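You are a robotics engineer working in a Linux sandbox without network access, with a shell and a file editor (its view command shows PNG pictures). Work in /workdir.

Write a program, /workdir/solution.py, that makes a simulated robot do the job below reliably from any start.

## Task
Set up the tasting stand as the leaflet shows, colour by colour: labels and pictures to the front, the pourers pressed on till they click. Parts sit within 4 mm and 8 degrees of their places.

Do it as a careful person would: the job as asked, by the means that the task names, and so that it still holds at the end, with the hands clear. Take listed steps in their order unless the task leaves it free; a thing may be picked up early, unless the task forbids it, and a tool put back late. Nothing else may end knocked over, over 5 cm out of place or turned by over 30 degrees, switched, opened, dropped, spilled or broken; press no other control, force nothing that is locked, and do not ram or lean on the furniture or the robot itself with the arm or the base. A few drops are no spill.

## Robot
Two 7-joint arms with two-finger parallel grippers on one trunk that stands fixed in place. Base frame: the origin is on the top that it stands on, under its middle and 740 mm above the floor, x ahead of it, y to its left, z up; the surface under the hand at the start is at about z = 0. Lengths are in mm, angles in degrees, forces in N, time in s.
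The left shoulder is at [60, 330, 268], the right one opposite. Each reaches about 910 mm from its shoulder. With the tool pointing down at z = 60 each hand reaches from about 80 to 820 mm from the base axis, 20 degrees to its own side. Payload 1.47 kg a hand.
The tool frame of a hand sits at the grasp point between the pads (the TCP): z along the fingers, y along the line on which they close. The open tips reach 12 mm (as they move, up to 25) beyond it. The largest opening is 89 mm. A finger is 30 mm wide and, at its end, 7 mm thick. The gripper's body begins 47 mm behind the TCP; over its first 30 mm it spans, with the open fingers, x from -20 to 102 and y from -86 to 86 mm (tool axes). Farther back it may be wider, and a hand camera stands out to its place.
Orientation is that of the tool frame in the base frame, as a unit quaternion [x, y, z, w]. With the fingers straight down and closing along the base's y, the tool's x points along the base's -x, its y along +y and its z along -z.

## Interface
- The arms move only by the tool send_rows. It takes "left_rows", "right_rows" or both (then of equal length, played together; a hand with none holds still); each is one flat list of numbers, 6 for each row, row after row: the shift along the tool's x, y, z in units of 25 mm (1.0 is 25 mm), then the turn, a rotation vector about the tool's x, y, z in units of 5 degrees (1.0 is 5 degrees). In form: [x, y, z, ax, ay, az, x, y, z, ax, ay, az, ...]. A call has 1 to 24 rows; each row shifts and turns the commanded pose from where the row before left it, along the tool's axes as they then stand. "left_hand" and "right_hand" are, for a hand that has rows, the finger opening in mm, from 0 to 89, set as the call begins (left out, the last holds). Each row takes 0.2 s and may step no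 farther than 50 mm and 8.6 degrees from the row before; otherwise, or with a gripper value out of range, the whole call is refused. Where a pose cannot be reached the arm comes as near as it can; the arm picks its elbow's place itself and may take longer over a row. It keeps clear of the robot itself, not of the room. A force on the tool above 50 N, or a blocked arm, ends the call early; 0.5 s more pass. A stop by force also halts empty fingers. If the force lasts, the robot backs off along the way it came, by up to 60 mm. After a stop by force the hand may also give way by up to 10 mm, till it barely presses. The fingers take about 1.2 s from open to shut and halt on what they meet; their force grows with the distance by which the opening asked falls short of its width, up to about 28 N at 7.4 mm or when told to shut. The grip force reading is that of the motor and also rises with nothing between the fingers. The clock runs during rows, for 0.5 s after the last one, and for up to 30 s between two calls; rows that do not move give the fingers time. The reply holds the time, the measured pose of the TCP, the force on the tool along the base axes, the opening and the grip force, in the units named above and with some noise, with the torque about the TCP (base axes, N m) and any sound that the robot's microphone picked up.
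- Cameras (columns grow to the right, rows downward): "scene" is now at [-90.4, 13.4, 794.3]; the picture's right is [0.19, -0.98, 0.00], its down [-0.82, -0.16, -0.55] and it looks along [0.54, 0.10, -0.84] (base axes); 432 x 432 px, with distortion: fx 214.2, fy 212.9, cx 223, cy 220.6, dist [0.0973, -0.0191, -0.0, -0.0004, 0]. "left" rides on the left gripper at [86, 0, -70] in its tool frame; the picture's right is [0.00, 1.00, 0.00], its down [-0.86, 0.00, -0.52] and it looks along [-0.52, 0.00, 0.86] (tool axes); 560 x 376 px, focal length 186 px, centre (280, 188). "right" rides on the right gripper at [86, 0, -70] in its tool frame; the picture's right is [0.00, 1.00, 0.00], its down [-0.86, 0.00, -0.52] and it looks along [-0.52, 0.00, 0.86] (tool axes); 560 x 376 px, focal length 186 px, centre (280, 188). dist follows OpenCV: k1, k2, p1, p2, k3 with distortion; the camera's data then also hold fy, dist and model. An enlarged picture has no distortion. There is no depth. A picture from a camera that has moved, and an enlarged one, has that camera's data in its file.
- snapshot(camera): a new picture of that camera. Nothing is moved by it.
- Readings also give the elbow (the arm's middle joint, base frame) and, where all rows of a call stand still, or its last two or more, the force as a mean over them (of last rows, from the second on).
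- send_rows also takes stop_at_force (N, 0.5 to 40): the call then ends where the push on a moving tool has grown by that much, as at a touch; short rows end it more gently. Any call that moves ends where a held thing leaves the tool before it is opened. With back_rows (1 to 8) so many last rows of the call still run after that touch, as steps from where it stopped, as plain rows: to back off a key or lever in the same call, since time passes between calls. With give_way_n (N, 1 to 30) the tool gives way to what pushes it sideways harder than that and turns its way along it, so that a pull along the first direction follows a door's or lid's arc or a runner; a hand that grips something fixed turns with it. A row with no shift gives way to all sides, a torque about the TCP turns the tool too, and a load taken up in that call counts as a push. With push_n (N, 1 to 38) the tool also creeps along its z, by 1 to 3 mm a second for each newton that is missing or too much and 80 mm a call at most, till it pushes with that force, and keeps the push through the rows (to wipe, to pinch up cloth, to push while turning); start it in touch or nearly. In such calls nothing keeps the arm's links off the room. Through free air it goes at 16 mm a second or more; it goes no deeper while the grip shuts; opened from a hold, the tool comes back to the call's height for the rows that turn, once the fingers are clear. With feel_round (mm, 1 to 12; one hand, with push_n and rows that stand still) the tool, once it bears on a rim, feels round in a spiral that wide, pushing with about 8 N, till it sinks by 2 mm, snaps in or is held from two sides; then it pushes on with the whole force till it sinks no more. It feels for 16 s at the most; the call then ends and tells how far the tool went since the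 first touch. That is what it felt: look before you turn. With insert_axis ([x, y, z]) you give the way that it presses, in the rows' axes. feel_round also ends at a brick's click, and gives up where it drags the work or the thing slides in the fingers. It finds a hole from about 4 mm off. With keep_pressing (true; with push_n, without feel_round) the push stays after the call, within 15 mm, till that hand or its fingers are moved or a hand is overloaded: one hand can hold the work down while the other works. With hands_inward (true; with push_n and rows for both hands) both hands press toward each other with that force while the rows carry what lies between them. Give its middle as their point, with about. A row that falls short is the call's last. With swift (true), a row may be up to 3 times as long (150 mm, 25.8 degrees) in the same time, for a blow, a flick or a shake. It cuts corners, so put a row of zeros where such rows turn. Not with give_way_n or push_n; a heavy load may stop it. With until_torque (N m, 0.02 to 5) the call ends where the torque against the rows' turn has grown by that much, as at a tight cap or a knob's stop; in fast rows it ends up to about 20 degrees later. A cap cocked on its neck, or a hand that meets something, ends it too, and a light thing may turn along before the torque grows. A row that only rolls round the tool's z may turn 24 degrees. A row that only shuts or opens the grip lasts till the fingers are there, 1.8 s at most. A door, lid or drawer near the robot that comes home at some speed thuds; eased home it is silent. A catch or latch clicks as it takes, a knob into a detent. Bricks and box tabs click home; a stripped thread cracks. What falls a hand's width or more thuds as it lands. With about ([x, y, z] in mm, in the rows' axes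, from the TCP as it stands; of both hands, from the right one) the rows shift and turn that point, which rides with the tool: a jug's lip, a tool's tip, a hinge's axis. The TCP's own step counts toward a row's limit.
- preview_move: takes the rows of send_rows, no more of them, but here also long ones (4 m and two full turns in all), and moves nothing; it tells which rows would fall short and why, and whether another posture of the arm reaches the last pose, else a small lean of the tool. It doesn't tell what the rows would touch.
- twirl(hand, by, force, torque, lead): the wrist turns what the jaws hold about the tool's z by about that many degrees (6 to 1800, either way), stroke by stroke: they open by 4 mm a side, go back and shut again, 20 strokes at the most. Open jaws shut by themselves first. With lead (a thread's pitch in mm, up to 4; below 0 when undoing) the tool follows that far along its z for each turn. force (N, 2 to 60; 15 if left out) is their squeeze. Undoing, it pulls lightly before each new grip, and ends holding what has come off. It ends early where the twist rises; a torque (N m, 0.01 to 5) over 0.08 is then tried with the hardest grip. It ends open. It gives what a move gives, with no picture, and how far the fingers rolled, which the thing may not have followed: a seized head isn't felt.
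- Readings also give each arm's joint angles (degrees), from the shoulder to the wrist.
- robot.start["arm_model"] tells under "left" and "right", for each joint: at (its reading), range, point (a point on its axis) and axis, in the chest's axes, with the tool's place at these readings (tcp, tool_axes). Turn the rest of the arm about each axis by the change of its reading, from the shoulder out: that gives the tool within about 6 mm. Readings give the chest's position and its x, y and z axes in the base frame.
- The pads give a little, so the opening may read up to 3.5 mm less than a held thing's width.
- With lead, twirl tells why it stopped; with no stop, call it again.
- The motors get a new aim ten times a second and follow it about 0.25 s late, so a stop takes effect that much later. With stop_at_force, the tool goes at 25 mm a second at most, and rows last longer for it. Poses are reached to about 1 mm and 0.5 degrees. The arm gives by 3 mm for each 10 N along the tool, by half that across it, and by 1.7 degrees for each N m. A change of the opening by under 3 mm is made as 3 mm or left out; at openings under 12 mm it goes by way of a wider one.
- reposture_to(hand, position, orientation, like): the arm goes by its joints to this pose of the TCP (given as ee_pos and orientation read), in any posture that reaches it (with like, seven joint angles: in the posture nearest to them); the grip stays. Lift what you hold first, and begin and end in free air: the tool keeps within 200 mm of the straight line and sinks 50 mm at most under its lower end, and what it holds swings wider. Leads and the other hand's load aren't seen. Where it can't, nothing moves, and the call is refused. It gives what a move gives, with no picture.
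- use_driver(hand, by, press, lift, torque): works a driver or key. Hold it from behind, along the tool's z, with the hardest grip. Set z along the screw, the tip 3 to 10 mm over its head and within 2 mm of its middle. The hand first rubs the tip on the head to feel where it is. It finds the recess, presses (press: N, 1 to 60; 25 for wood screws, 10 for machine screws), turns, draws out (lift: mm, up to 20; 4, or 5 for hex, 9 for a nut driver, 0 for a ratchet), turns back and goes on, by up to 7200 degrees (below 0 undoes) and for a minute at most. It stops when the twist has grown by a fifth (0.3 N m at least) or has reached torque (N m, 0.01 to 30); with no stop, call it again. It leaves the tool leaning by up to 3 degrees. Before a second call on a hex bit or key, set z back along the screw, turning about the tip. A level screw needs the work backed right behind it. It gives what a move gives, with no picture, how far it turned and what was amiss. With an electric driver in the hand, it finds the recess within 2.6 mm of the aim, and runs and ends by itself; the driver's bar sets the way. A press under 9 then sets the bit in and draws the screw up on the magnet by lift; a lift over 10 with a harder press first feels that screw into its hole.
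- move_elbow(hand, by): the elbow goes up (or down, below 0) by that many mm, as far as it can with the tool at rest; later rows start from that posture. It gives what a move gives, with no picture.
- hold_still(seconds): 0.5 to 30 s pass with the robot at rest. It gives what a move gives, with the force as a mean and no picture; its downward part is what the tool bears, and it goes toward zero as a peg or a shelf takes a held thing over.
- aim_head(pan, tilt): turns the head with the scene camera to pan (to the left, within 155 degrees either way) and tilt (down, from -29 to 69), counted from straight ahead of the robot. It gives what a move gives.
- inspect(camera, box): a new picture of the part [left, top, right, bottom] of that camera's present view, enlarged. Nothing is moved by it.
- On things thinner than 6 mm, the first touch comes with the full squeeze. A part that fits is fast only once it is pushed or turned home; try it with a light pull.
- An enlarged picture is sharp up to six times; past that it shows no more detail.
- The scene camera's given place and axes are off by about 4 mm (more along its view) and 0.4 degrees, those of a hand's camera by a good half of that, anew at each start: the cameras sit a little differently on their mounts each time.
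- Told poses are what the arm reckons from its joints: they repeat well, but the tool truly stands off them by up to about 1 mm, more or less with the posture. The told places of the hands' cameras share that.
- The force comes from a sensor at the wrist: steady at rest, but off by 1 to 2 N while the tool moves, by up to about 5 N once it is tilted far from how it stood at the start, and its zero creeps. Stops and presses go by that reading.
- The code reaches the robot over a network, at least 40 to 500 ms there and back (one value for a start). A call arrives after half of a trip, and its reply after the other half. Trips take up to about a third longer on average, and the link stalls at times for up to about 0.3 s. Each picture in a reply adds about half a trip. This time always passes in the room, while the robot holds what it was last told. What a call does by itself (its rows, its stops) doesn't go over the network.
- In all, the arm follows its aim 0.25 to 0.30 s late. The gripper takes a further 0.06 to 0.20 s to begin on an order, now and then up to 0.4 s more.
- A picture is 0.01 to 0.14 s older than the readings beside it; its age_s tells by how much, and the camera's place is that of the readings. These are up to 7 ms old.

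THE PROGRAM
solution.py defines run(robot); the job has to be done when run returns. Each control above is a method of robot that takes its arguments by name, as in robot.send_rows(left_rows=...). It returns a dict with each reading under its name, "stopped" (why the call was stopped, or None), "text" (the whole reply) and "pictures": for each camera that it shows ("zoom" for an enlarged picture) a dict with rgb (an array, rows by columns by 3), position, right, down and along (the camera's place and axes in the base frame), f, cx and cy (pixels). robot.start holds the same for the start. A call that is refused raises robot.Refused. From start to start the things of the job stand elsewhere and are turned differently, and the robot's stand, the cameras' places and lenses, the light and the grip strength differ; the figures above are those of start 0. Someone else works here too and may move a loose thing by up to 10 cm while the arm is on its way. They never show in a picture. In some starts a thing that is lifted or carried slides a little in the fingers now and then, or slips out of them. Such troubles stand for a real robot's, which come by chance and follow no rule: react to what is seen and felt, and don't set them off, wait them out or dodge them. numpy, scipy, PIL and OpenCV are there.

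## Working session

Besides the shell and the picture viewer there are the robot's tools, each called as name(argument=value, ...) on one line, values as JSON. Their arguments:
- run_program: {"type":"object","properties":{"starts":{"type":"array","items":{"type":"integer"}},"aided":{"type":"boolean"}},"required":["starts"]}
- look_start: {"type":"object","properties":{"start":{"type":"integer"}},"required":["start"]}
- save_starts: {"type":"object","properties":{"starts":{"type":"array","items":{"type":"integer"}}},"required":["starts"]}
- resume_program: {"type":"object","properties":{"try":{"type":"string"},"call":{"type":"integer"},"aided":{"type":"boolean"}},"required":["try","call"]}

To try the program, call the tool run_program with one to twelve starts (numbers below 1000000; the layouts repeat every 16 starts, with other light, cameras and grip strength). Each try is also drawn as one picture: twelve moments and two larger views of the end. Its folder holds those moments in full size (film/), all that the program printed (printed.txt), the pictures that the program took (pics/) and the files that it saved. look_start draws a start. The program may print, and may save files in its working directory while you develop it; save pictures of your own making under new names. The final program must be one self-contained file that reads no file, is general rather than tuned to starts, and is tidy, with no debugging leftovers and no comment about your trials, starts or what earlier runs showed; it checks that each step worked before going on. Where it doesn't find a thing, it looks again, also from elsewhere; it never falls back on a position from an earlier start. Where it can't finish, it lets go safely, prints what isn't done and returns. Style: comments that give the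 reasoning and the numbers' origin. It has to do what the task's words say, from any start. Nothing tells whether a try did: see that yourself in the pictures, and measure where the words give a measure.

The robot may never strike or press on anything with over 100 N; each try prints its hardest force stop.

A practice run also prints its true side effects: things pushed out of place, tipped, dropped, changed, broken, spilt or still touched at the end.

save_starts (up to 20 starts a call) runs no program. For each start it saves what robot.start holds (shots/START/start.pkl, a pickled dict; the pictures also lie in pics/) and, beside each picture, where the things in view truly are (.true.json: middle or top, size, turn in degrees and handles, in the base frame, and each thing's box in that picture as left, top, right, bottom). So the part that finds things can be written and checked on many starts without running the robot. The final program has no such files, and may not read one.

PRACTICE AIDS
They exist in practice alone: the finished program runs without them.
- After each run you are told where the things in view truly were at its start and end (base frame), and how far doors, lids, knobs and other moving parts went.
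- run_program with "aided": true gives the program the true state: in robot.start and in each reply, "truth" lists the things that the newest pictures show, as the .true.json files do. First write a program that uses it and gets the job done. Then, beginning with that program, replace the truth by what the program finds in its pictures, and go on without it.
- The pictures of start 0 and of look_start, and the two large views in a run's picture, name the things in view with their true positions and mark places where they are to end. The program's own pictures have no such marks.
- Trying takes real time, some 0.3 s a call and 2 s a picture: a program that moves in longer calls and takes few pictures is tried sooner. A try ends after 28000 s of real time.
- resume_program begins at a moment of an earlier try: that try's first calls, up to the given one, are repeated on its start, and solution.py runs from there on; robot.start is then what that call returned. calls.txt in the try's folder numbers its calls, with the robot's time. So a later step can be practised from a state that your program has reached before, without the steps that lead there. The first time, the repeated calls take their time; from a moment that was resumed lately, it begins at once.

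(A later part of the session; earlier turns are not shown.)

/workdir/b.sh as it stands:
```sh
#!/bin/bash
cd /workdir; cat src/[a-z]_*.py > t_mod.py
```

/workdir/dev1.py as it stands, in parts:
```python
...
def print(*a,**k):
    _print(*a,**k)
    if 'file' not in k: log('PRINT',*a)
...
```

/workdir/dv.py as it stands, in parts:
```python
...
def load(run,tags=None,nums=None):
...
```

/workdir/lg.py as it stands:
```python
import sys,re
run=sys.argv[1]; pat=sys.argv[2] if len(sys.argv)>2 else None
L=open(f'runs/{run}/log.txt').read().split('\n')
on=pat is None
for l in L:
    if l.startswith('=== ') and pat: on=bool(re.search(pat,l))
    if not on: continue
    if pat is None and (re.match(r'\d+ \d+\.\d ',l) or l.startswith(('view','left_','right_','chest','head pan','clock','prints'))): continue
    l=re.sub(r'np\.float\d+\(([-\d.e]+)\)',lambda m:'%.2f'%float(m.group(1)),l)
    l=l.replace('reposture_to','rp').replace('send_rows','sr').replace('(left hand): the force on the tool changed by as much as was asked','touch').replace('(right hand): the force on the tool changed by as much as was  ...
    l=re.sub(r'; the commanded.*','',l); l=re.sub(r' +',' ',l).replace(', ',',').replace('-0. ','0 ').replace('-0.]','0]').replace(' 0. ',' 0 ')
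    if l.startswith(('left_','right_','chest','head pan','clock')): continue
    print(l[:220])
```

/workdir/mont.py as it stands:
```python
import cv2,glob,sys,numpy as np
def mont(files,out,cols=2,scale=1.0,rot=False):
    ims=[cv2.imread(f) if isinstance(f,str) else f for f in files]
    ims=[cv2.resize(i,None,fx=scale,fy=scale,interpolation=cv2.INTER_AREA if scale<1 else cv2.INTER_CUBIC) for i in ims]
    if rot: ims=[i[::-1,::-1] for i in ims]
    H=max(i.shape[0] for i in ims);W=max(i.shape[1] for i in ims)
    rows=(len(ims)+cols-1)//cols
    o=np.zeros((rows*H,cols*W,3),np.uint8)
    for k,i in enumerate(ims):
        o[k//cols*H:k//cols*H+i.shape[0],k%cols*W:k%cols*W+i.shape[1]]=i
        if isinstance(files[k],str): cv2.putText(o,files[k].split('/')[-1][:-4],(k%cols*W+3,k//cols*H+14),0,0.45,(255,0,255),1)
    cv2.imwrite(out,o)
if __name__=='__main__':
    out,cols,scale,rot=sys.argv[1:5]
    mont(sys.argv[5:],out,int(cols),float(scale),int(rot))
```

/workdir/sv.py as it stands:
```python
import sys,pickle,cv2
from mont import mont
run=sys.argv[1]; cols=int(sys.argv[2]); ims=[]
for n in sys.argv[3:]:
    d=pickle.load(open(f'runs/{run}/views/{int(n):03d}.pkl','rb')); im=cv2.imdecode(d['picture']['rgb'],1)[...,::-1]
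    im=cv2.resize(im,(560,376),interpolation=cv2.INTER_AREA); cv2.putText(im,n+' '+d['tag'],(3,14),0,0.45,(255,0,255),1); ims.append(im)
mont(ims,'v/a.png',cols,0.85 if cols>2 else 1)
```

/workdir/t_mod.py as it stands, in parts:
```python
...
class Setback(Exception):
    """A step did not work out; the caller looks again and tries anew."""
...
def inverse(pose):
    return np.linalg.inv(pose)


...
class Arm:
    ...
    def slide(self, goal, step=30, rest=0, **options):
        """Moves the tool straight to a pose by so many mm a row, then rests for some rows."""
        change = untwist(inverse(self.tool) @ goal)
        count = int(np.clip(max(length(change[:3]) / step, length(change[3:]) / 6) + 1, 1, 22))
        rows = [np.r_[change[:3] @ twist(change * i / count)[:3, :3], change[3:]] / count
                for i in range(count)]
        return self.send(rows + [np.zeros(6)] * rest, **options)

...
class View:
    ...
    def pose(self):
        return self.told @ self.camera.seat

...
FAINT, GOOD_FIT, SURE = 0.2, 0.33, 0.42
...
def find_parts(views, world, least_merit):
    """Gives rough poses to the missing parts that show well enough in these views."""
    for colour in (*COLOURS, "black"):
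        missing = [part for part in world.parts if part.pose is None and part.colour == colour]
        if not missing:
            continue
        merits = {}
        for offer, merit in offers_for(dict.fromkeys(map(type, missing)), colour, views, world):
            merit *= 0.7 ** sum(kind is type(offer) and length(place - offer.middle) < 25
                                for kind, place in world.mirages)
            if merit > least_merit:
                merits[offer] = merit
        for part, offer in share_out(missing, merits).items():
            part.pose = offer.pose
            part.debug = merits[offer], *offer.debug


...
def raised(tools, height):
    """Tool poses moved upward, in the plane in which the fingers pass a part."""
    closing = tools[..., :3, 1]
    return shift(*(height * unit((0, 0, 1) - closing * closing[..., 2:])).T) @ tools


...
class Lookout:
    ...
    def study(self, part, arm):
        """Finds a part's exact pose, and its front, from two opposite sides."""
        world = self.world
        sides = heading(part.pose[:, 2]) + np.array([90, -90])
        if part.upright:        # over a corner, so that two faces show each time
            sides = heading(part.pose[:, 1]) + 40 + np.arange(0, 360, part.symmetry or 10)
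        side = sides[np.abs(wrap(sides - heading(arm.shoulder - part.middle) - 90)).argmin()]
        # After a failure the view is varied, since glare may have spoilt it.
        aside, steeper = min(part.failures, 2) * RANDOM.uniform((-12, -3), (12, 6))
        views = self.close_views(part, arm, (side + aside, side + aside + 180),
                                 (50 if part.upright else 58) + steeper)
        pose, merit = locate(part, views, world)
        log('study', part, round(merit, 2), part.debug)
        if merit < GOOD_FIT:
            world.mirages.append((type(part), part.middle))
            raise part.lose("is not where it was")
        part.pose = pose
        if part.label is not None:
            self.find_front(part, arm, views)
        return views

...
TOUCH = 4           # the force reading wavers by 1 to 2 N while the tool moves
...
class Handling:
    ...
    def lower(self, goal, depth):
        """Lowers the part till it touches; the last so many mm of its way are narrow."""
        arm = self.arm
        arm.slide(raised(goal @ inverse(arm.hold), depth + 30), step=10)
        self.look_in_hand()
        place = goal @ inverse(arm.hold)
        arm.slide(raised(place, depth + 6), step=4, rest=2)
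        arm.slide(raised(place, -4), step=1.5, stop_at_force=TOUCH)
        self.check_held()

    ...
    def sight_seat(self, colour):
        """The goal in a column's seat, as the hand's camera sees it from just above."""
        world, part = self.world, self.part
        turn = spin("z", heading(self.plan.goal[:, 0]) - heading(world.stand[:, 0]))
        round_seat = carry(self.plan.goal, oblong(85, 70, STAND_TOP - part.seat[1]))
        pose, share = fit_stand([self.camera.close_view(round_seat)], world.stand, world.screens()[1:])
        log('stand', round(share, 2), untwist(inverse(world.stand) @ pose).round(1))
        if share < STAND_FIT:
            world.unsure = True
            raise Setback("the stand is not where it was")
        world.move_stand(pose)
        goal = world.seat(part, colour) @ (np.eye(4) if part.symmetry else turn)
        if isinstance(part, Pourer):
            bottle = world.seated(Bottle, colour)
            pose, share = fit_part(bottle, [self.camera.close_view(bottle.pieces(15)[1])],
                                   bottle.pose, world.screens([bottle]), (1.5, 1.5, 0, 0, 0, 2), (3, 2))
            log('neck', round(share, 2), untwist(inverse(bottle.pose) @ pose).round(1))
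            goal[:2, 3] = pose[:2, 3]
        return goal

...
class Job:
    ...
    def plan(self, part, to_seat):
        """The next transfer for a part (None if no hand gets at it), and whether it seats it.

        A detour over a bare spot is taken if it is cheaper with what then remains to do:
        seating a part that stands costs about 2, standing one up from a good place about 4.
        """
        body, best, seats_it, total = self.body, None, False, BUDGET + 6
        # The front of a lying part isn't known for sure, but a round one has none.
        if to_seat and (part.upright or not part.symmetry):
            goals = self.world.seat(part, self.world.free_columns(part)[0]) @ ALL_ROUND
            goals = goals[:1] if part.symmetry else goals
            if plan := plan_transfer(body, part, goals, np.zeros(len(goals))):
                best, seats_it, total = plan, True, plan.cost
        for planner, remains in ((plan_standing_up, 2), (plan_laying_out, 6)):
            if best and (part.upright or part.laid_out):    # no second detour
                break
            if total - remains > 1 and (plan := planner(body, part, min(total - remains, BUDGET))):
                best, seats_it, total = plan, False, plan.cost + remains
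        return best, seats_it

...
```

run_program(starts=[5,8,10,15], aided=true)

```text
start 5: the program crashed; ended at 786 s after 484 calls; force stops 0; side effects: none; picture: runs/027_start5/film.png
truly, at the start (base frame, mm): tasting stand middle [315.0, 91.0, 19.0], turned 34.0 degrees; yellow sample bottle middle [637.0, 452.0, 18.0], turned -4.0 degrees; yellow liqueur cup middle [376.0, 359.0, 34.0], turned 52.0 degrees; orange sample bottle middle [351.0, 244.0, 46.0], turned 6.0 degrees; orange picture tile middle [292.0, -194.0, 30.0], turned -96.0 degrees; green sample bottle middle [533.0, 368.0, 72.0], turned -170.0 degrees; green liqueur cup middle [367.0, 450.0, 34.0], turned 29.0 degrees; blue sample bottle middle [483.0, 201.0, 18.0], turned 95.0 degrees; blue liqueur cup middle [219.0, 451.0, 18.0], turned -38.0 degrees; blue picture tile middle [283.0, -283.0, 30.0], turned -96.0 degrees; black pourer middle [432.0, -207.0, 36.0], turned -96.0 degrees; black pourer middle [423.0, -297.0, 36.0], turned -96.0 degrees; black pourer middle [349.0, -220.0, 23.0], turned -48.0 degrees; black pourer middle [353.0, -290.0, 36.0], turned -96.0 degrees; leaflet middle [618.0, 51.0, 133.0], turned -93.0 degrees; pourer board middle [328.0, -242.0, 10.0], turned -96.0 degrees
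truly, at the end (base frame, mm): tasting stand middle [315.0, 91.0, 19.0], turned 34.0 degrees; yellow sample bottle middle [198.0, 75.0, 77.0], turned 36.0 degrees; yellow liqueur cup middle [376.0, 359.0, 34.0], turned 52.0 degrees; yellow picture tile middle [214.0, -276.0, 30.0], turned -96.0 degrees; orange sample bottle middle [256.0, 115.0, 77.0], turned 35.0 degrees; orange liqueur cup middle [205.0, 314.0, 18.0], turned 81.0 degrees; orange picture tile middle [292.0, -194.0, 30.0], turned -96.0 degrees; green sample bottle middle [307.0, 149.0, 79.0], turned 34.0 degrees; green liqueur cup middle [367.0, 450.0, 34.0], turned 29.0 degrees; green picture tile middle [223.0, -187.0, 30.0], turned -96.0 degrees; blue sample bottle middle [346.0, 179.0, 79.0], turned 33.0 degrees; blue liqueur cup middle [219.0, 451.0, 18.0], turned -38.0 degrees; blue picture tile middle [283.0, -283.0, 30.0], turned -96.0 degrees; black pourer middle [256.0, 115.0, 153.0], turned 90.0 degrees; black pourer middle [198.0, 75.0, 153.0], turned -38.0 degrees; black pourer middle [517.0, 202.0, 22.0], turned -82.0 degrees
the black pourer doesn't show in its seat
the black pourer is not where it was
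Traceback (most recent call last):
  File "solution.py", line 2437, in run
    stage()
    ~~~~~^^
  File "solution.py", line 2428, in work
    self.attempt(part)
    ~~~~~~~~~~~~^^^^^^
  File "solution.py", line 2409, in attempt
    lookout.search(part)
    ~~~~~~~~~~~~~~^^^^^^
  File "solution.py", line 1985, in search
    self.take_stock(views := self.look_round(place))
    ~~~~~~~~~~~~~~~^^^^^^^^^^^^^^^^^^^^^^^^^^^^^^^^^
  File "solution.py", line 2506, in g
    if before: before(self,*a)
               ~~~~~~^^^^^^^^^
  File "solution.py", line 2515, in save_state
    def save_state(job,*a): pickle.dump(state(job),open('views/state%04d.pk'%NC[0],'wb'))
                            ~~~~~~~~~~~^^^^^^^^^^^^^^^^^^^^^^^^^^^^^^^^^^^^^^^^^^^^^^^^^^
_pickle.PicklingError: Can't pickle <class '<run_path>.Pourer'>: import of module '<run_path>' failed

start 8: the program ran to its end; ended at 940 s after 641 calls; force stops 0; side effects: none; picture: runs/027_start8/film.png
truly, at the start (base frame, mm): tasting stand middle [325.0, 54.0, 19.0], turned -11.0 degrees; yellow sample bottle middle [443.0, 476.0, 72.0], turned -17.0 degrees; yellow liqueur cup middle [307.0, 371.0, 34.0], turned 139.0 degrees; yellow picture tile middle [301.0, -255.0, 30.0], turned -76.0 degrees; orange liqueur cup middle [248.0, 305.0, 34.0], turned -93.0 degrees; orange picture tile middle [346.0, -151.0, 30.0], turned -76.0 degrees; green sample bottle middle [373.0, 358.0, 72.0], turned -78.0 degrees; green liqueur cup middle [293.0, 463.0, 34.0], turned -170.0 degrees; green picture tile middle [279.0, -168.0, 30.0], turned -76.0 degrees; blue sample bottle middle [352.0, 463.0, 72.0], turned -55.0 degrees; blue liqueur cup middle [217.0, 390.0, 34.0], turned -26.0 degrees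; blue picture tile middle [369.0, -238.0, 30.0], turned -76.0 degrees; black pourer middle [482.0, -116.0, 36.0], turned -76.0 degrees; black pourer middle [504.0, -203.0, 36.0], turned -76.0 degrees; black pourer middle [414.0, -133.0, 36.0], turned -76.0 degrees; black pourer middle [437.0, -221.0, 36.0], turned -76.0 degrees
truly, at the end (base frame, mm): tasting stand middle [325.0, 54.0, 19.0], turned -11.0 degrees; yellow sample bottle middle [232.0, 127.0, 77.0], turned -9.0 degrees; yellow liqueur cup middle [220.0, 67.0, 55.0], turned 134.0 degrees; yellow picture tile middle [209.0, 11.0, 47.0], turned -11.0 degrees; orange sample bottle middle [302.0, 113.0, 77.0], turned -10.0 degrees; orange liqueur cup middle [291.0, 54.0, 55.0], turned -140.0 degrees; orange picture tile middle [279.0, -3.0, 47.0], turned -11.0 degrees; green sample bottle middle [370.0, 100.0, 77.0], turned -11.0 degrees; green liqueur cup middle [358.0, 41.0, 55.0], turned 63.0 degrees; green picture tile middle [348.0, -16.0, 47.0], turned -10.0 degrees; blue sample bottle middle [439.0, 88.0, 77.0], turned -11.0 degrees; blue liqueur cup middle [427.0, 29.0, 55.0], turned -59.0 degrees; blue picture tile middle [417.0, -29.0, 47.0], turned -10.0 degrees; black pourer middle [370.0, 100.0, 153.0], turned -138.0 degrees; black pourer middle [439.0, 88.0, 153.0], turned -94.0 degrees; black pourer middle [302.0, 113.0, 153.0], turned -81.0 degrees
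the yellow cup has been moved
the black pourer has been moved
The tasting stand is set up.

start 10: the program ran to its end; ended at 1184 s after 718 calls; force stops 0; side effects: none; picture: runs/027_start10/film.png
truly, at the start (base frame, mm): tasting stand middle [331.0, -96.0, 19.0], turned -70.0 degrees; yellow sample bottle middle [136.0, 54.0, 72.0], turned -85.0 degrees; yellow liqueur cup middle [235.0, 52.0, 18.0], turned 36.0 degrees; yellow picture tile middle [393.0, -469.0, 30.0], turned -55.0 degrees; orange sample bottle middle [291.0, 258.0, 72.0], turned -3.0 degrees; orange picture tile middle [398.0, -355.0, 30.0], turned -55.0 degrees; green sample bottle middle [242.0, 410.0, 18.0], turned -159.0 degrees; green picture tile middle [341.0, -396.0, 30.0], turned -55.0 degrees; blue sample bottle middle [202.0, 246.0, 72.0], turned -61.0 degrees; blue liqueur cup middle [264.0, 181.0, 34.0], turned 105.0 degrees; blue picture tile middle [450.0, -429.0, 30.0], turned -55.0 degrees; black pourer middle [512.0, -275.0, 36.0], turned -55.0 degrees; black pourer middle [564.0, -348.0, 36.0], turned -55.0 degrees; black pourer middle [452.0, -357.0, 20.0], turned -108.0 degrees; black pourer middle [507.0, -389.0, 36.0], turned -55.0 degrees; pourer board middle [457.0, -369.0, 10.0], turned -55.0 degrees
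truly, at the end (base frame, mm): tasting stand middle [331.0, -96.0, 19.0], turned -70.0 degrees; yellow sample bottle middle [346.0, 21.0, 77.0], turned -70.0 degrees; yellow liqueur cup middle [288.0, 0.0, 55.0], turned 100.0 degrees; orange sample bottle middle [368.0, -44.0, 77.0], turned -71.0 degrees; orange liqueur cup middle [313.0, -65.0, 55.0], turned -35.0 degrees; orange picture tile middle [258.0, -86.0, 47.0], turned -70.0 degrees; green sample bottle middle [394.0, -110.0, 77.0], turned -70.0 degrees; green liqueur cup middle [338.0, -131.0, 55.0], turned -180.0 degrees; green picture tile middle [282.0, -152.0, 47.0], turned -69.0 degrees; blue liqueur cup middle [362.0, -196.0, 55.0], turned -121.0 degrees; blue picture tile middle [307.0, -218.0, 47.0], turned -70.0 degrees
The tasting stand is set up.

start 15: the program ran to its end; ended at 1081 s after 683 calls; force stops 0; side effects: none; picture: runs/027_start15/film.png
truly, at the start (base frame, mm): tasting stand middle [358.0, 118.0, 19.0], turned -88.0 degrees; yellow sample bottle middle [434.0, 448.0, 72.0], turned 118.0 degrees; yellow liqueur cup middle [346.0, 367.0, 34.0], turned -88.0 degrees; yellow picture tile middle [241.0, -199.0, 30.0], turned -85.0 degrees; orange sample bottle middle [410.0, 276.0, 53.0], turned -90.0 degrees; orange liqueur cup middle [273.0, 400.0, 34.0], turned -147.0 degrees; orange picture tile middle [303.0, -103.0, 30.0], turned -85.0 degrees; green sample bottle middle [448.0, 589.0, 18.0], turned -174.0 degrees; green liqueur cup middle [329.0, 470.0, 34.0], turned -66.0 degrees; green picture tile middle [234.0, -109.0, 30.0], turned -85.0 degrees; blue sample bottle middle [614.0, 368.0, 18.0], turned -3.0 degrees; blue liqueur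 cup middle [241.0, 477.0, 34.0], turned 56.0 degrees; blue picture tile middle [311.0, -193.0, 30.0], turned -85.0 degrees; black pourer middle [443.0, -91.0, 36.0], turned -85.0 degrees; black pourer middle [451.0, -181.0, 36.0], turned -85.0 degrees; black pourer middle [373.0, -97.0, 36.0], turned -85.0 degrees
truly, at the end (base frame, mm): tasting stand middle [358.0, 118.0, 19.0], turned -88.0 degrees; yellow sample bottle middle [408.0, 225.0, 77.0], turned -89.0 degrees; yellow liqueur cup middle [349.0, 223.0, 55.0], turned 140.0 degrees; yellow picture tile middle [290.0, 220.0, 47.0], turned -88.0 degrees; orange sample bottle middle [412.0, 155.0, 77.0], turned -87.0 degrees; orange liqueur cup middle [351.0, 154.0, 55.0], turned 3.0 degrees; orange picture tile middle [293.0, 152.0, 47.0], turned -88.0 degrees; green sample bottle middle [413.0, 86.0, 77.0], turned -88.0 degrees; green liqueur cup middle [353.0, 83.0, 55.0], turned -38.0 degrees; green picture tile middle [295.0, 81.0, 47.0], turned -88.0 degrees; blue sample bottle middle [415.0, 14.0, 77.0], turned -88.0 degrees; blue liqueur cup middle [355.0, 12.0, 55.0], turned -107.0 degrees; blue picture tile middle [297.0, 11.0, 47.0], turned -88.0 degrees; black pourer middle [408.0, 225.0, 153.0], turned -179.0 degrees; black pourer middle [412.0, 155.0, 153.0], turned 74.0 degrees; black pourer middle [415.0, 14.0, 153.0], turned -149.0 degrees
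The tasting stand is set up.
```

View /workdir/runs/027_start5/film.png

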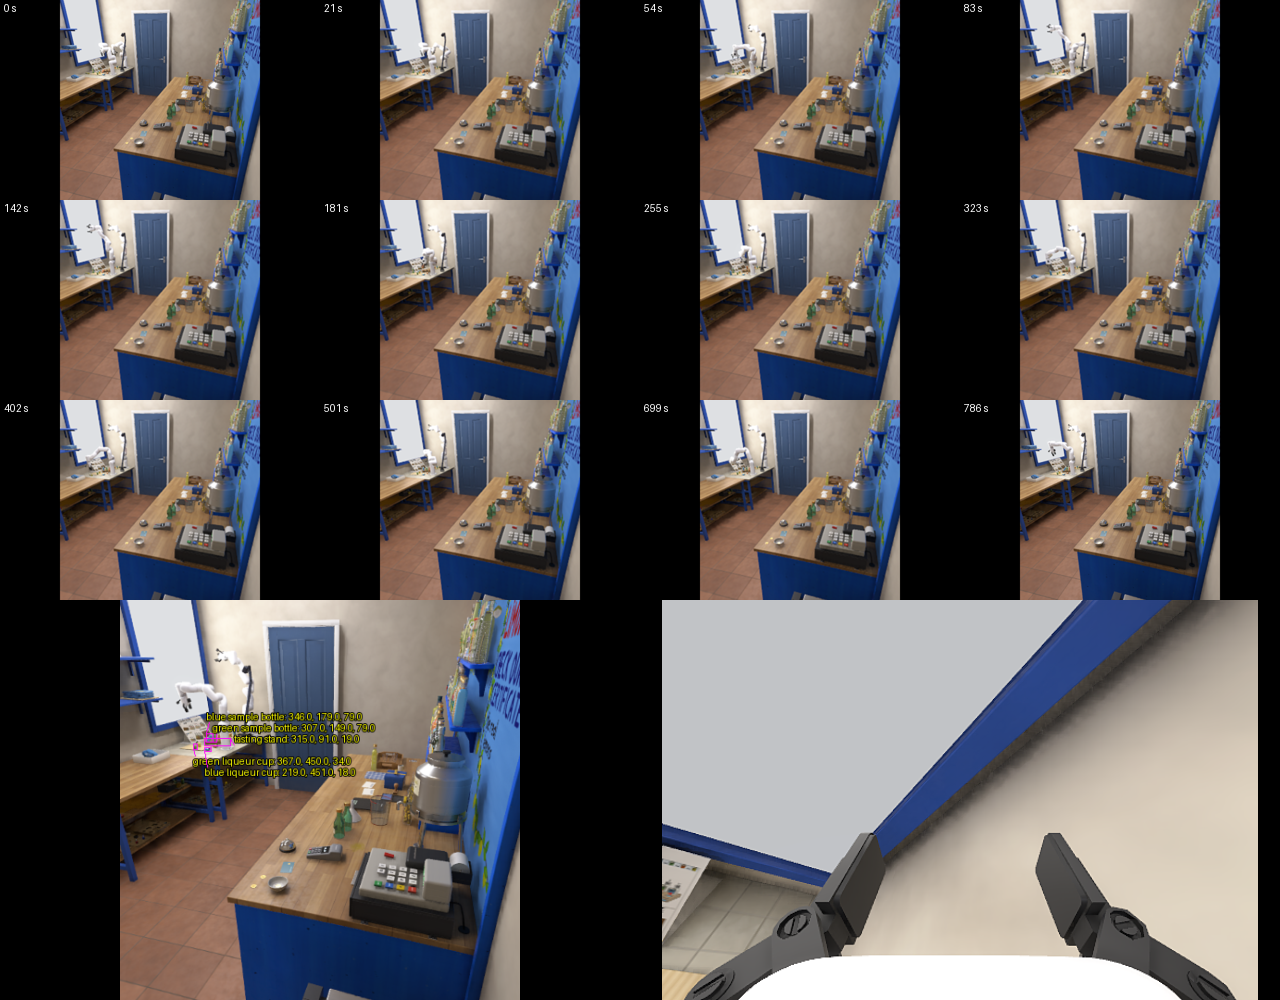

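```bash
cd /workdir; export OMP_NUM_THREADS=1; python ov.py 027_start5 027_start8 027_start10 027_start15 | grep -v REFUSED | cut -c1-200; python lg.py 027_start5 "pourer" | cut -c1-170 | tail -75
```

```text
## 027_start5
    room [702.5,-539.3,-2.0] guess [690.6,-526.6,-3.2]
    survey stand 0.76 room [707.1,-537.6,-1.7]
    found [0.81,0.79,0.73,0.8,0.83,0.7,0.7,0.68,0.74,0.85,0.77,0.87,0.82,0.78,0.7,0.85]
orange bottle call 116 view 20 cpu 132
blue bottle call 138 view 25 cpu 137
black pourer call 303 view 70 cpu 158
    felt
black pourer call 337 view 79 cpu 162
    felt
black pourer call 372 view 88 cpu 167
    felt
black pourer call 407 view 97 cpu 175
     plan left cost 7.3 w 28 open 46 tilt 75 tcp [-19. -5. 17.] goal [372. 194. 126.] lean 0
     held err [ 1.3 3. -0.1] tilt 0/0 yaw -130/60
     held err [2.3 4.8 4.6] tilt 6/1 yaw -131/60
    felt
     held err [4.7 8.9 5. ] tilt 7/17 yaw -131/62
     held err [4.6 9.7 6.4] tilt 3/25 yaw -131/61
     held err [3.6 7.1 5.3] tilt 0/19 yaw -131/62
    felt
     held err [4.2 8.3 6.9] tilt 9/12 yaw -130/65
     held err [3.8 6.7 8.2] tilt 0/19 yaw -131/63
    PRINT the black pourer doesn't show in its seat
black pourer call 457 view 115 cpu 181
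    PRINT the black pourer is not where it was
  min: -F -29 -26 study 0.0 0.58 hover 0.65 0.65 -short -22.3 -18.7 stand 0.78 0.8 placed 0.12 0.68 inspect 0.58 0.64 neck 0.38 0.53
## 027_start8
    room [834.1,-424.5,12.0] guess [846.9,-409.9,13.4]
    survey stand 0.81 room [836.8,-426.2,11.6]
    found [0.7,0.74,0.7,0.71,0.73,0.73,0.73,0.71,0.73,0.69,0.78,0.72,0.82,0.81,0.69,0.86]
blue bottle call 130 view 34 cpu 125
    gone [(0.0,'yellow cup'),(0.32,'blue bottle'),(0.52,'green cup')] 6
    PRINT the yellow cup has been moved
    gone [(0.0,'black pourer'),(0.57,'black pourer'),(0.57,'orange bottle')] 13
    PRINT the black pourer has been moved
orange bottle call 157 view 40 cpu 129
     plan left cost 5.1 w 36 open 54 tilt 75 tcp [-13. 0. 47.] goal [417. 590. 0.] lean 0
     held err [-2.3 -0.4 0.7] tilt 5/5 yaw -0/180
black pourer call 265 view 64 cpu 142
    felt
orange cup call 437 view 106 cpu 164
blue tile call 611 view 151 cpu 205
    PRINT The tasting stand is set up.
  min: -F -32 -31 study 0.57 0.59 hover 0.62 0.62 stand 0.77 0.78 -short -12.9 -1.9 placed 0.59 0.68 inspect 0.57 0.58 neck 0.56 0.6 header 0.057 0.086
## 027_start10
    the left arm has no clear way
    the left arm has no clear way
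    the left arm has no clear way
    room [939.3,-441.1,29.9] guess [962.9,-406.9,32.5]
    the left arm has no clear way
    survey stand 0.75 room [951.2,-428.0,30.2]
    found [0.75,0.67,0.76,0.74,0.7,0.7,0.69,0.67,0.87,0.73,0.78,0.74,0.85,0.72,0.77,0.84]
yellow cup call 140 view 20 cpu 132
     plan left cost 6.4 w 39 open 57 tilt 60 tcp [-16. 4. 30.] goal [ 50. -154. 0.] lean 0
orange bottle call 188 view 33 cpu 141
    202 321.2 w 35.8 22.8 [56,1,-6,126,-16,62,128] dq 20 STRAY [ 35. 1. 15. 126. -16. 62. 129.] 
green bottle call 281 view 52 cpu 153
black pourer call 459 view 91 cpu 174
     plan right cost 7.8 w 28 open 36 tilt 75 tcp [-18. 0. 18.] goal [ 417. -177. 126.] lean 0
blue tile call 685 view 152 cpu 218
    PRINT The tasting stand is set up.
  min: -F -27 -26 study 0.57 0.58 hover 0.44 0.58 -short -2.1 -1.8 stand 0.64 0.68 placed 0.59 0.65 inspect 0.62 0.63 neck 0.54 0.57 header 0.059 0.082
## 027_start15
    room [738.2,-489.3,1.8] guess [763.5,-468.1,4.0]
    survey stand 0.78 room [742.4,-484.7,1.9]
    found [0.74,0.77,0.84,0.78,0.79,0.78,0.78,0.76,0.73,0.7,0.75,0.79,0.83,0.8,0.71,0.86]
orange bottle call 90 view 20 cpu 123
green bottle call 160 view 39 cpu 135
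green bottle call 192 view 44 cpu 139
blue bottle call 267 view 61 cpu 149
    287 467.8 w 36.0 24.2 [-1,0,14,110,0,71,81] dq 21 STRAY [ 21. -0. -7. 109. 0. 71. 81.] 
    288 469.2 w 36.0 24.9 [4,0,18,106,0,74,98] dq 26 STRAY [ 30. -0. -7. 106. 0. 74. 99.] 
    289 470.6 w 36.0 24.7 [9,-1,23,104,0,77,116] dq 30 STRAY [ 39. -1. -7. 103. 0. 77. 116.] 
black pourer call 303 view 70 cpu 152
    felt
blue cup call 549 view 126 cpu 190
     held err [ 2. 2.4 -18.9] tilt 2/2 yaw -178/-108
blue tile call 651 view 156 cpu 209
    PRINT The tasting stand is set up.
  min: -F -32 -27 study 0.58 0.59 hover 0.63 0.64 -short -11.7 -2.1 stand 0.73 0.78 placed 0.64 0.68 inspect 0.6 0.62 neck 0.61 0.64 header 0.058 0.084
inhand 0.42 0.54 [-0.4 0 2.8 0 6.1 0 ]
 held err [2.3 4.8 4.6] tilt 6/1 yaw -131/60
short 18.7
435 717.4 sr left [381.3,213.3,149.4] F [-0.6,-1.0,1.1] w 26.7 16.0 [-32,22,19,128,45,93,-153] {'push_n': 10,'feel_round': 4,'insert_axis': [-0.9647073892434039,0.0075110
felt ['the left tool went since the first touch: [-0.4,0.0,-6.6]','stopped in row 2 (left hand): it sank and bears again,or is held from two sides
view 105 look_in_hand black pourer
inhand 0.55 0.62 [-0.5 0 -1.9 0 2.6 0 ]
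 held err [4.7 8.9 5. ] tilt 7/17 yaw -131/62
short 12.2
437 720.2 sr left [381.3,213.8,205.0] F [-0.6,-1.2,-0.1] w 26.7 16.0 [-32,9,20,129,45,96,-146] {} 
 off [-0.4 0.2 -0.2]
view 106 set_in black pourer
stand 0.83 [ 0.5 -0.1 0 0 0. 0 ]
view 107 set_in black pourer
neck 0.68 [-0.1 0.6 0 0 0 0.1]
440 722.0 sr left [381.5,214.0,184.8] F [-0.8,-1.0,0.0] w 26.7 16.2 [-32,11,20,129,45,93,-148] {} 
 off [ 0 -0.5 0.6]
view 108 look_in_hand black pourer
inhand 0.54 0.63 [ 0 0 -1.6 0 4. 0 ]
 held err [4.6 9.7 6.4] tilt 3/25 yaw -131/61
442 724.9 sr left [381.6,214.0,165.0] F [-1.7,-1.6,12.4] w 26.7 15.6 [-31,11,20,131,44,89,-148] {} 
 off [ 0.2 -0.4 3.2]
443 726.2 sr left [381.8,214.1,164.0] F [-0.7,-0.6,-0.3] w 26.7 16.6 [-30,11,20,131,44,88,-148] {'stop_at_force': 4} stopped in row 4 touch
 off [ 0.4 -0.3 26.2]
view 109 look_in_hand black pourer
inhand 0.61 0.67 [-0.2 0 -0.4 0 2.1 0 ]
 held err [3.6 7.1 5.3] tilt 0/19 yaw -131/62
short 22.3
445 745.1 sr left [382.1,215.5,151.2] F [-0.4,0.2,7.4] w 27.2 16.9 [-30,13,19,132,45,87,-150] {'push_n': 10,'feel_round': 4,'insert_axis': [-0.9058478532342712,-0.0001299
felt ['the left tool went since the first touch: [0.2,1.0,-2.4]']
view 110 look_in_hand black pourer
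inhand 0.53 0.65 [ 0 0. 0.1 0 8.1 0 ]
 held err [4.2 8.3 6.9] tilt 9/12 yaw -130/65
short 13.3
447 747.8 sr left [379.7,212.6,203.8] F [-0.9,-0.7,0.0] w 27.2 16.5 [-29,0,20,132,42,90,-142] {} 
 off [-1.7 -1.7 -2.9]
view 111 set_in black pourer
stand 0.84 [-0.1 -0.2 0 0 0. 0.1]
view 112 set_in black pourer
neck 0.38 [ 0.8 1.5 0 0 0. 0.6]
450 749.3 sr left [381.0,215.8,186.0] F [-0.7,-1.0,0.0] w 27.2 16.5 [-29,2,20,132,42,87,-144] {} 
 off [-0.4 0.4 0.3]
view 113 look_in_hand black pourer
inhand 0.69 0.69 [ 0.2 0 0.2 0 0.7 0 ]
 held err [3.8 6.7 8.2] tilt 0/19 yaw -131/63
452 752.5 sr left [381.9,215.8,161.8] F [-0.8,-0.9,0.0] w 27.2 16.2 [-28,5,20,133,42,84,-146] {} 
 off [0.5 0.4 0.1]
453 756.6 sr left [381.9,215.9,137.2] F [-0.8,-0.7,0.0] w 27.2 16.3 [-28,9,20,134,42,80,-148] {'stop_at_force': 4} 
 off [ 0.5 0.5 -0.5]
short -4.4
454 757.9 sr left [381.8,215.8,137.1] F [-0.9,-0.8,0.2] w 37.2 0.0 [-28,9,20,134,42,80,-148] {'left_hand': 37.0} 
455 759.7 sr left [381.8,215.5,217.7] F [-1.1,-0.8,0.1] w 37.2 0.0 [-29,-1,18,131,43,92,-142] {} 
 off [ 0.2 -0.4 0.6]
view 114 set_in black pourer
placed 0.12 [-0.1 -0.4 0 0 0. 0 ]
BACK OUT
457 761.4 sr left [381.9,215.4,229.9] F [-0.7,-0.7,-0.3] w 37.2 0.0 [-29,-2,18,130,43,93,-141] {} 
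 off [ 0.1 -0.1 -0.1]
PRINT the black pourer doesn't show in its seat
=== advance black pourer call 457 view 115 cpu 181
458 763.9 rp left [381.1,206.7,299.7] F [-0.5,-0.8,-0.2] w 37.2 0.0 [-28,-8,17,125,45,102,-134] dq 1 
459 765.9 rp left [375.3,200.8,246.2] F [-0.7,-0.7,-0.1] w 37.2 0.0 [16,-27,18,140,-14,67,-82] dq 0 
view 115 study black pourer
461 769.8 rp left [369.8,192.3,246.2] F [-1.2,-0.9,-0.4] w 37.2 0.0 [4,-22,6,136,23,74,62] dq 2 
view 116 study black pourer
study black pourer 0.0 (0,0)
PRINT the black pourer is not where it was
463 773.2 rp left [323.6,-18.5,381.9] F [-0.9,-0.7,-0.5] w 37.2 0.0 [59,6,2,84,-14,106,-44] dq 1 
464 774.8 sr left [323.8,-18.3,381.7] F [-1.0,-0.7,-0.4] w 88.3 0.1 [59,6,2,84,-14,106,-44] {'left_hand': 89.0} 
view 117 look_round 
470 780.5 rp left [310.6,328.8,415.2] F [-0.7,-0.5,0.2] w 88.3 0.1 [-17,-39,2,120,15,103,142] dq 1 
view 118 look_round 
476 785.0 rp left [468.1,307.4,415.1] F [-1.1,-0.5,0.0] w 88.3 0.1 [-10,-8,4,95,14,98,5] dq 2 
view 119 look_round 
```

```bash
cd /workdir; export OMP_NUM_THREADS=1; python lg.py 027_start5 "call 407" | cut -c1-170 | head -48; python sv.py 027_start5 3 100 102 103 104 105 108 112 114 115
```

```text
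=== advance black pourer call 407 view 97 cpu 175
408 671.3 rp left [334.7,-192.4,111.6] F [-0.9,-0.7,-0.3] w 36.8 0.1 [72,29,-5,100,-22,51,-29] dq 2 
view 97 study black pourer
410 674.8 rp left [338.2,-230.4,116.2] F [-0.9,-0.8,-0.2] w 36.8 0.0 [52,35,9,89,12,54,94] dq 0 
view 98 study black pourer
study black pourer 0.8 (0.80,0.83)
 studied err [-0.3 -0.8 0 ] tilt 90/90 yaw 136/-137
 plan left cost 7.3 w 28 open 46 tilt 75 tcp [-19. -5. 17.] goal [372. 194. 126.] lean 0
412 677.5 sr left [338.3,-230.2,116.1] F [-1.0,-0.8,-0.2] w 45.6 0.0 [52,35,9,89,12,54,94] {'left_hand': 46.0} 
413 678.7 rp left [333.9,-236.9,106.0] F [-1.0,-0.7,0.3] w 45.6 0.0 [56,41,7,79,7,63,77] dq 1 
414 679.8 rp left [332.3,-237.7,100.7] F [-1.2,-0.8,-0.3] w 45.6 0.0 [58,44,5,74,5,68,67] dq 0 
415 680.8 rp left [330.7,-237.7,96.3] F [-0.9,-0.7,0.0] w 45.6 0.2 [59,47,6,69,1,73,59] dq 2 
416 681.8 rp left [329.3,-236.2,93.2] F [-0.6,-0.9,-0.1] w 45.6 0.1 [62,50,3,64,0,78,50] dq 0 
417 682.9 rp left [328.5,-234.6,91.2] F [-0.7,-0.8,-0.1] w 45.6 0.0 [63,53,4,59,-4,83,42] dq 2 
418 683.9 rp left [327.6,-231.3,89.5] F [-0.9,-0.9,-1.1] w 45.6 0.0 [66,56,1,54,-6,87,32] dq 1 
419 685.0 rp left [324.9,-227.8,89.9] F [-1.1,-1.0,-0.6] w 45.6 0.0 [67,59,1,49,-9,92,24] dq 3 
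view 99 glance 
gone [(0.82,'orange tile'),(0.89,'blue tile'),(0.89,'yellow tile')] 4
view 100 take black pourer
hover 0.72 [ 0 0.4 -0.2 0.1 0 0. ]
422 686.9 sr left [328.8,-226.0,76.6] F [-0.8,-0.9,-0.3] w 45.6 0.1 [67,58,1,52,-10,89,23] {} 
 off [ 0.5 -0.5 0.4]
423 689.2 sr left [335.3,-219.7,42.6] F [-0.6,-1.0,0.0] w 45.6 0.0 [66,60,1,55,-10,85,23] {'stop_at_force': 8} 
 off [ 0.3 -0.2 0.3]
424 690.7 sr left [335.3,-219.8,43.1] F [-0.2,-1.1,1.1] w 22.8 1.3 [66,60,1,54,-10,86,23] {'left_hand': 22.0} 
425 692.4 sr left [324.8,-227.8,90.8] F [-1.0,-0.6,-0.5] w 22.8 2.3 [67,59,2,49,-10,92,23] {} 
 off [-0.8 0.7 -0.6]
426 695.5 rp left [380.2,197.3,368.2] F [-0.7,-1.0,-0.5] w 22.4 2.4 [40,-17,-4,111,-18,98,-10] dq 1 
427 699.1 rp left [380.9,212.0,207.8] F [-0.5,-0.9,-0.4] w 22.0 2.6 [-33,13,20,127,47,100,-147] dq 0 
view 101 set_in black pourer
stand 0.78 [-0.1 1.2 0 0 0. 0.1]
view 102 set_in black pourer
neck 0.55 [ 0.1 -0.4 0 0 0 0 ]
430 701.6 sr left [381.2,212.7,186.9] F [-0.7,-1.0,-0.5] w 22.0 2.1 [-33,15,19,128,46,97,-148] {} 
 off [-0.2 -0.2 0 ]
view 103 look_in_hand black pourer
inhand 0.5 0.55 [-0.1 0 -5.2 0 0.3 0 ]
 held err [ 1.3 3. -0.1] tilt 0/0 yaw -130/60
432 704.5 sr left [381.1,213.7,163.0] F [-0.9,-1.0,-0.2] w 27.6 17.5 [-32,19,19,128,45,94,-151] {} 
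 off [-0.3 0.8 0.1]
433 706.5 sr left [381.1,213.6,156.6] F [-0.9,-0.8,0.2] w 27.6 17.4 [-32,20,19,128,45,93,-152] {'stop_at_force': 4} stopped in row 7 touch
 off [-0.3 0.7 17.7]
view 104 look_in_hand black pourer
inhand 0.42 0.54 [-0.4 0 2.8 0 6.1 0 ]
 held err [2.3 4.8 4.6] tilt 6/1 yaw -131/60
short 18.7
435 717.4 sr left [381.3,213.3,149.4] F [-0.6,-1.0,1.1] w 26.7 16.0 [-32,22,19,128,45,93,-153] {'push_n': 10,'feel_round': 4,'insert_axis': [-0.9647073892434039,0.0075110
felt ['the left tool went since the first touch: [-0.4,0.0,-6.6]','stopped in row 2 (left hand): it sank and bears again,or is held from two sides
```

View /workdir/v/a.png

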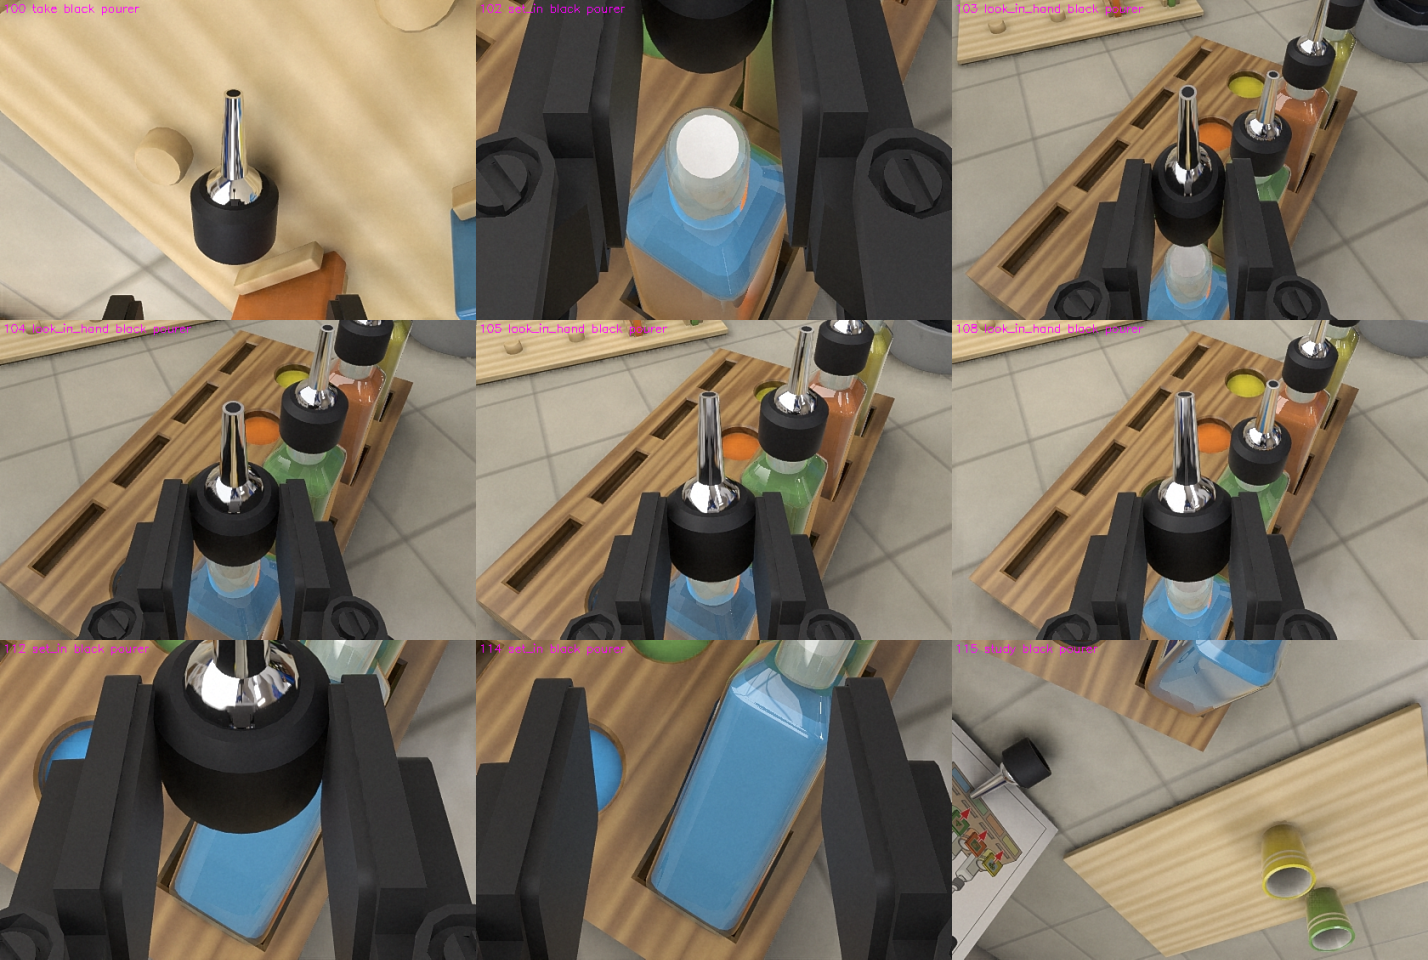

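```bash
cd /workdir; for f in runs/01[3-9]*/log.txt runs/02*/log.txt; do grep -H -B25 "_hand': 22.0" $f | grep "plan \|hand': 22.0" | grep -B1 " w 2[0-4]\.[0-9] [0-6]\." | cut -c1-150 | grep plan; done; python lg.py 026_start3 "call 457" | cut -c1-150 | sed -n 18,60p
```

```text
runs/021_start4/log.txt-  plan right cost 6.7 w 28 open 46 tilt 45 tcp [-16.   0.  15.] goal [431.  58. 126.] lean 0
runs/022_start6/log.txt-  plan left cost 7.6 w 28 open 46 tilt 90 tcp [-18.  -5.  17.] goal [266. 234. 126.] lean 0
runs/022_start6/log.txt-  plan right cost 6.8 w 28 open 46 tilt 30 tcp [-16.   4.  19.] goal [356.  43. 126.] lean 0
runs/025_start9/log.txt-  plan right cost 5.3 w 28 open 46 tilt 45 tcp [-16.   0.  23.] goal [313. -99. 126.] lean 0
runs/026_start3/log.txt-  plan right cost 7.0 w 28 open 46 tilt 75 tcp [-19.  -5.  12.] goal [410. -46. 126.] lean 0
runs/027_start5/log.txt-  plan left cost 7.3 w 28 open 46 tilt 75 tcp [-19.  -5.  17.] goal [372. 194. 126.] lean 0
hover 0.73 [ 0.1 0.3 0.5 -0.1 0 0 ]
470 788.9 sr right [394.4,-255.8,76.1] F [0.1,0.4,-0.5] w 45.6 0.1 [16,6,-6,136,4,59,-39] {} 
 off [-0.3 0.2 0.1]
471 791.0 sr right [389.1,-251.0,42.6] F [0.1,-1.1,1.6] w 46.1 0.6 [17,10,-5,137,5,53,-39] {'stop_at_force': 8} 
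 off [ 0.4 -1.1 0.5]
472 792.6 sr right [388.6,-249.4,43.7] F [-4.0,1.4,6.2] w 23.5 3.9 [17,10,-5,137,5,53,-38] {'right_hand': 22.0} 
473 794.4 sr right [397.7,-259.4,90.2] F [0.0,0.6,-0.6] w 22.8 1.6 [16,5,-6,134,3,61,-38] {} 
 off [ 0.5 -1.2 -2. ]
474 796.4 rp right [451.1,-40.8,211.3] F [0.7,0.3,-0.8] w 22.8 1.8 [36,-12,2,147,34,10,-39] dq 0 
475 798.4 rp right [391.4,-56.5,373.2] F [0.5,0.3,-0.7] w 22.8 1.4 [57,-28,10,159,64,-40,-41] dq 1 
476 800.3 rp right [390.9,-55.6,202.6] F [0.1,0.8,-0.8] w 22.8 1.7 [46,15,11,168,30,-78,-1] dq 1 
view 115 set_in black pourer
stand 0.74 [-0.5 1.3 0 0. 0 0 ]
view 116 set_in black pourer
neck 0.6 [-0.4 0.1 0 0 0 0.2]
479 802.4 sr right [393.3,-56.0,174.1] F [0.3,0.9,-0.1] w 26.4 8.9 [45,25,10,165,27,-86,1] {} 
 off [ 0.8 -0.3 0.2]
view 117 look_in_hand black pourer
inhand 0.49 0.76 [ 1. 0.3 2. 0.2 -0.7 0 ]
 held err [ 0.9 -0.1 3.3] tilt 1/0 yaw 12/176
481 805.0 sr right [391.8,-56.4,156.3] F [0.3,0.9,-0.5] w 28.1 13.1 [45,28,10,164,27,-87,1] {} 
 off [ 0.1 -0.3 0.1]
482 808.5 sr right [391.7,-56.2,140.3] F [0.0,0.4,0.8] w 28.1 14.2 [45,34,9,163,26,-91,2] {'stop_at_force': 4} stopped in row 14 touch
 off [0 -0.1 8.1]
view 118 look_in_hand black pourer
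inhand 0.74 0.75 [ 0.4 0.2 -0.3 0 -0.2 0 ]
 held err [ 0.5 -0.1 2.2] tilt 0/1 yaw 12/176
short 4.2
484 826.3 sr right [391.6,-54.8,138.8] F [-0.2,-1.6,7.3] w 28.1 13.1 [45,35,8,162,23,-92,2] {'push_n': 10,'feel_round': 4,'insert_axis': [-0.963666012
felt ['the right tool went since the first touch: [-0.2,1.0,-1.1]']
short 2.9
485 828.1 sr right [391.7,-55.2,138.8] F [0.3,0.2,0.0] w 36.7 0.0 [44,35,8,162,23,-93,2] {'right_hand': 37.0} 
486 830.1 sr right [391.3,-53.5,215.4] F [0.2,0.3,-0.3] w 36.7 0.0 [45,9,12,169,28,-74,-2] {} 
 off [-0.4 1.7 -3.4]
view 119 set_in black pourer
placed 0.76 [0.4 0.5 0.4 0 0. 0.1]
 set err [ 1.8 0.6 -1.6] tilt 0/0 yaw 12/-180
488 831.9 sr right [391.8,-53.6,215.5] F [0.2,0.2,-0.5] w 15.6 0.0 [45,9,12,169,28,-74,-2] {'right_hand': 16.0} 
489 833.2 rp right [390.6,-53.4,259.4] F [0.2,0.3,-0.2] w 15.6 0.0 [46,-6,13,170,33,-60,-7] dq 5 
490 836.6 rp right [412.0,-45.8,238.6] F [0.3,0.1,-0.1] w 15.6 0.1 [-26,-9,62,120,8,64,-40] dq 3 
491 839.8 sr right [412.1,-45.4,182.7] F [0.4,0.3,-0.2] w 15.6 0.0 [-26,0,65,125,1,56,-34] {'stop_at_force': 4} 
 off [ 0.3 0 -0.7]
492 841.9 sr right [411.9,-45.3,176.9] F [0.0,0.2,-0.1] w 15.6 0.1 [-26,1,65,125,0,55,-33] {'stop_at_force': 4} stopped in row 7 touch
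```

```bash
cd /workdir; export OMP_NUM_THREADS=1; cat > /tmp/e.py <<'E'
import sys; sys.path.insert(0,'/workdir'); from ed import *
sub('i_hand','''        arm.slide(raised(goal @ inverse(arm.hold), depth + 30), step=10)
''','''        arm.slide(raised(goal @ inverse(arm.hold), depth + 22), step=5, stop_at_force=TOUCH)
''')
sub('i_hand','''step=4, rest=2)
        arm.slide(raised(place, -4)''','''step=4, rest=2, stop_at_force=TOUCH)
        arm.slide(raised(place, -4)''')
sub('h_look','world.mirages.append((type(part), part.middle))','world.mirages.append((part.kind, part.middle))')
sub('e_find','kind is type(offer) and length','kind == offer.kind and length')
sub('j_job','''        # The front of a lying part isn't known for sure, but a round one has none.
        if to_seat and (part.upright or not part.symmetry):''','''        # Of lying parts only a cup goes straight in. The front of a bottle or tile isn't known
        # for sure, and a pourer that is held from the side tilts and jams on the neck.
        if to_seat and (part.upright or isinstance(part, Cup)):''')
sub('i_hand','''            goal[:2, 3] = pose[:2, 3]
''','''            if share < SURE:
                bottle.column = None
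                raise Setback(f"the {bottle} no longer stands right")
            goal[:2, 3] = pose[:2, 3]
''')
E
python /tmp/e.py; ./b.sh; python sv.py 027_start5 2 117 118 119 116; python - <<'E'
import pickle
d=pickle.load(open('runs/027_start5/views/119.pkl','rb'))
for k,t in d['truth'].items():
    if 'bottle' in k: print({a:b for a,b in t.items() if a in('name','centre','tilt','yaw')})
E
```

```text
{'name': 'yellow sample bottle', 'centre': [198.0, 75.0, 77.0], 'yaw': 36.0, 'tilt': 0}
{'name': 'orange sample bottle', 'centre': [256.0, 115.0, 77.0], 'yaw': 35.0, 'tilt': 0}
{'name': 'green sample bottle', 'centre': [307.0, 149.0, 79.0], 'yaw': 34.0, 'tilt': 10}
{'name': 'blue sample bottle', 'centre': [346.0, 179.0, 79.0], 'yaw': 33.0, 'tilt': 38}
{'name': 'bottle board', 'centre': [407.0, 384.0, 5.0], 'yaw': -92.0, 'tilt': 0}
```

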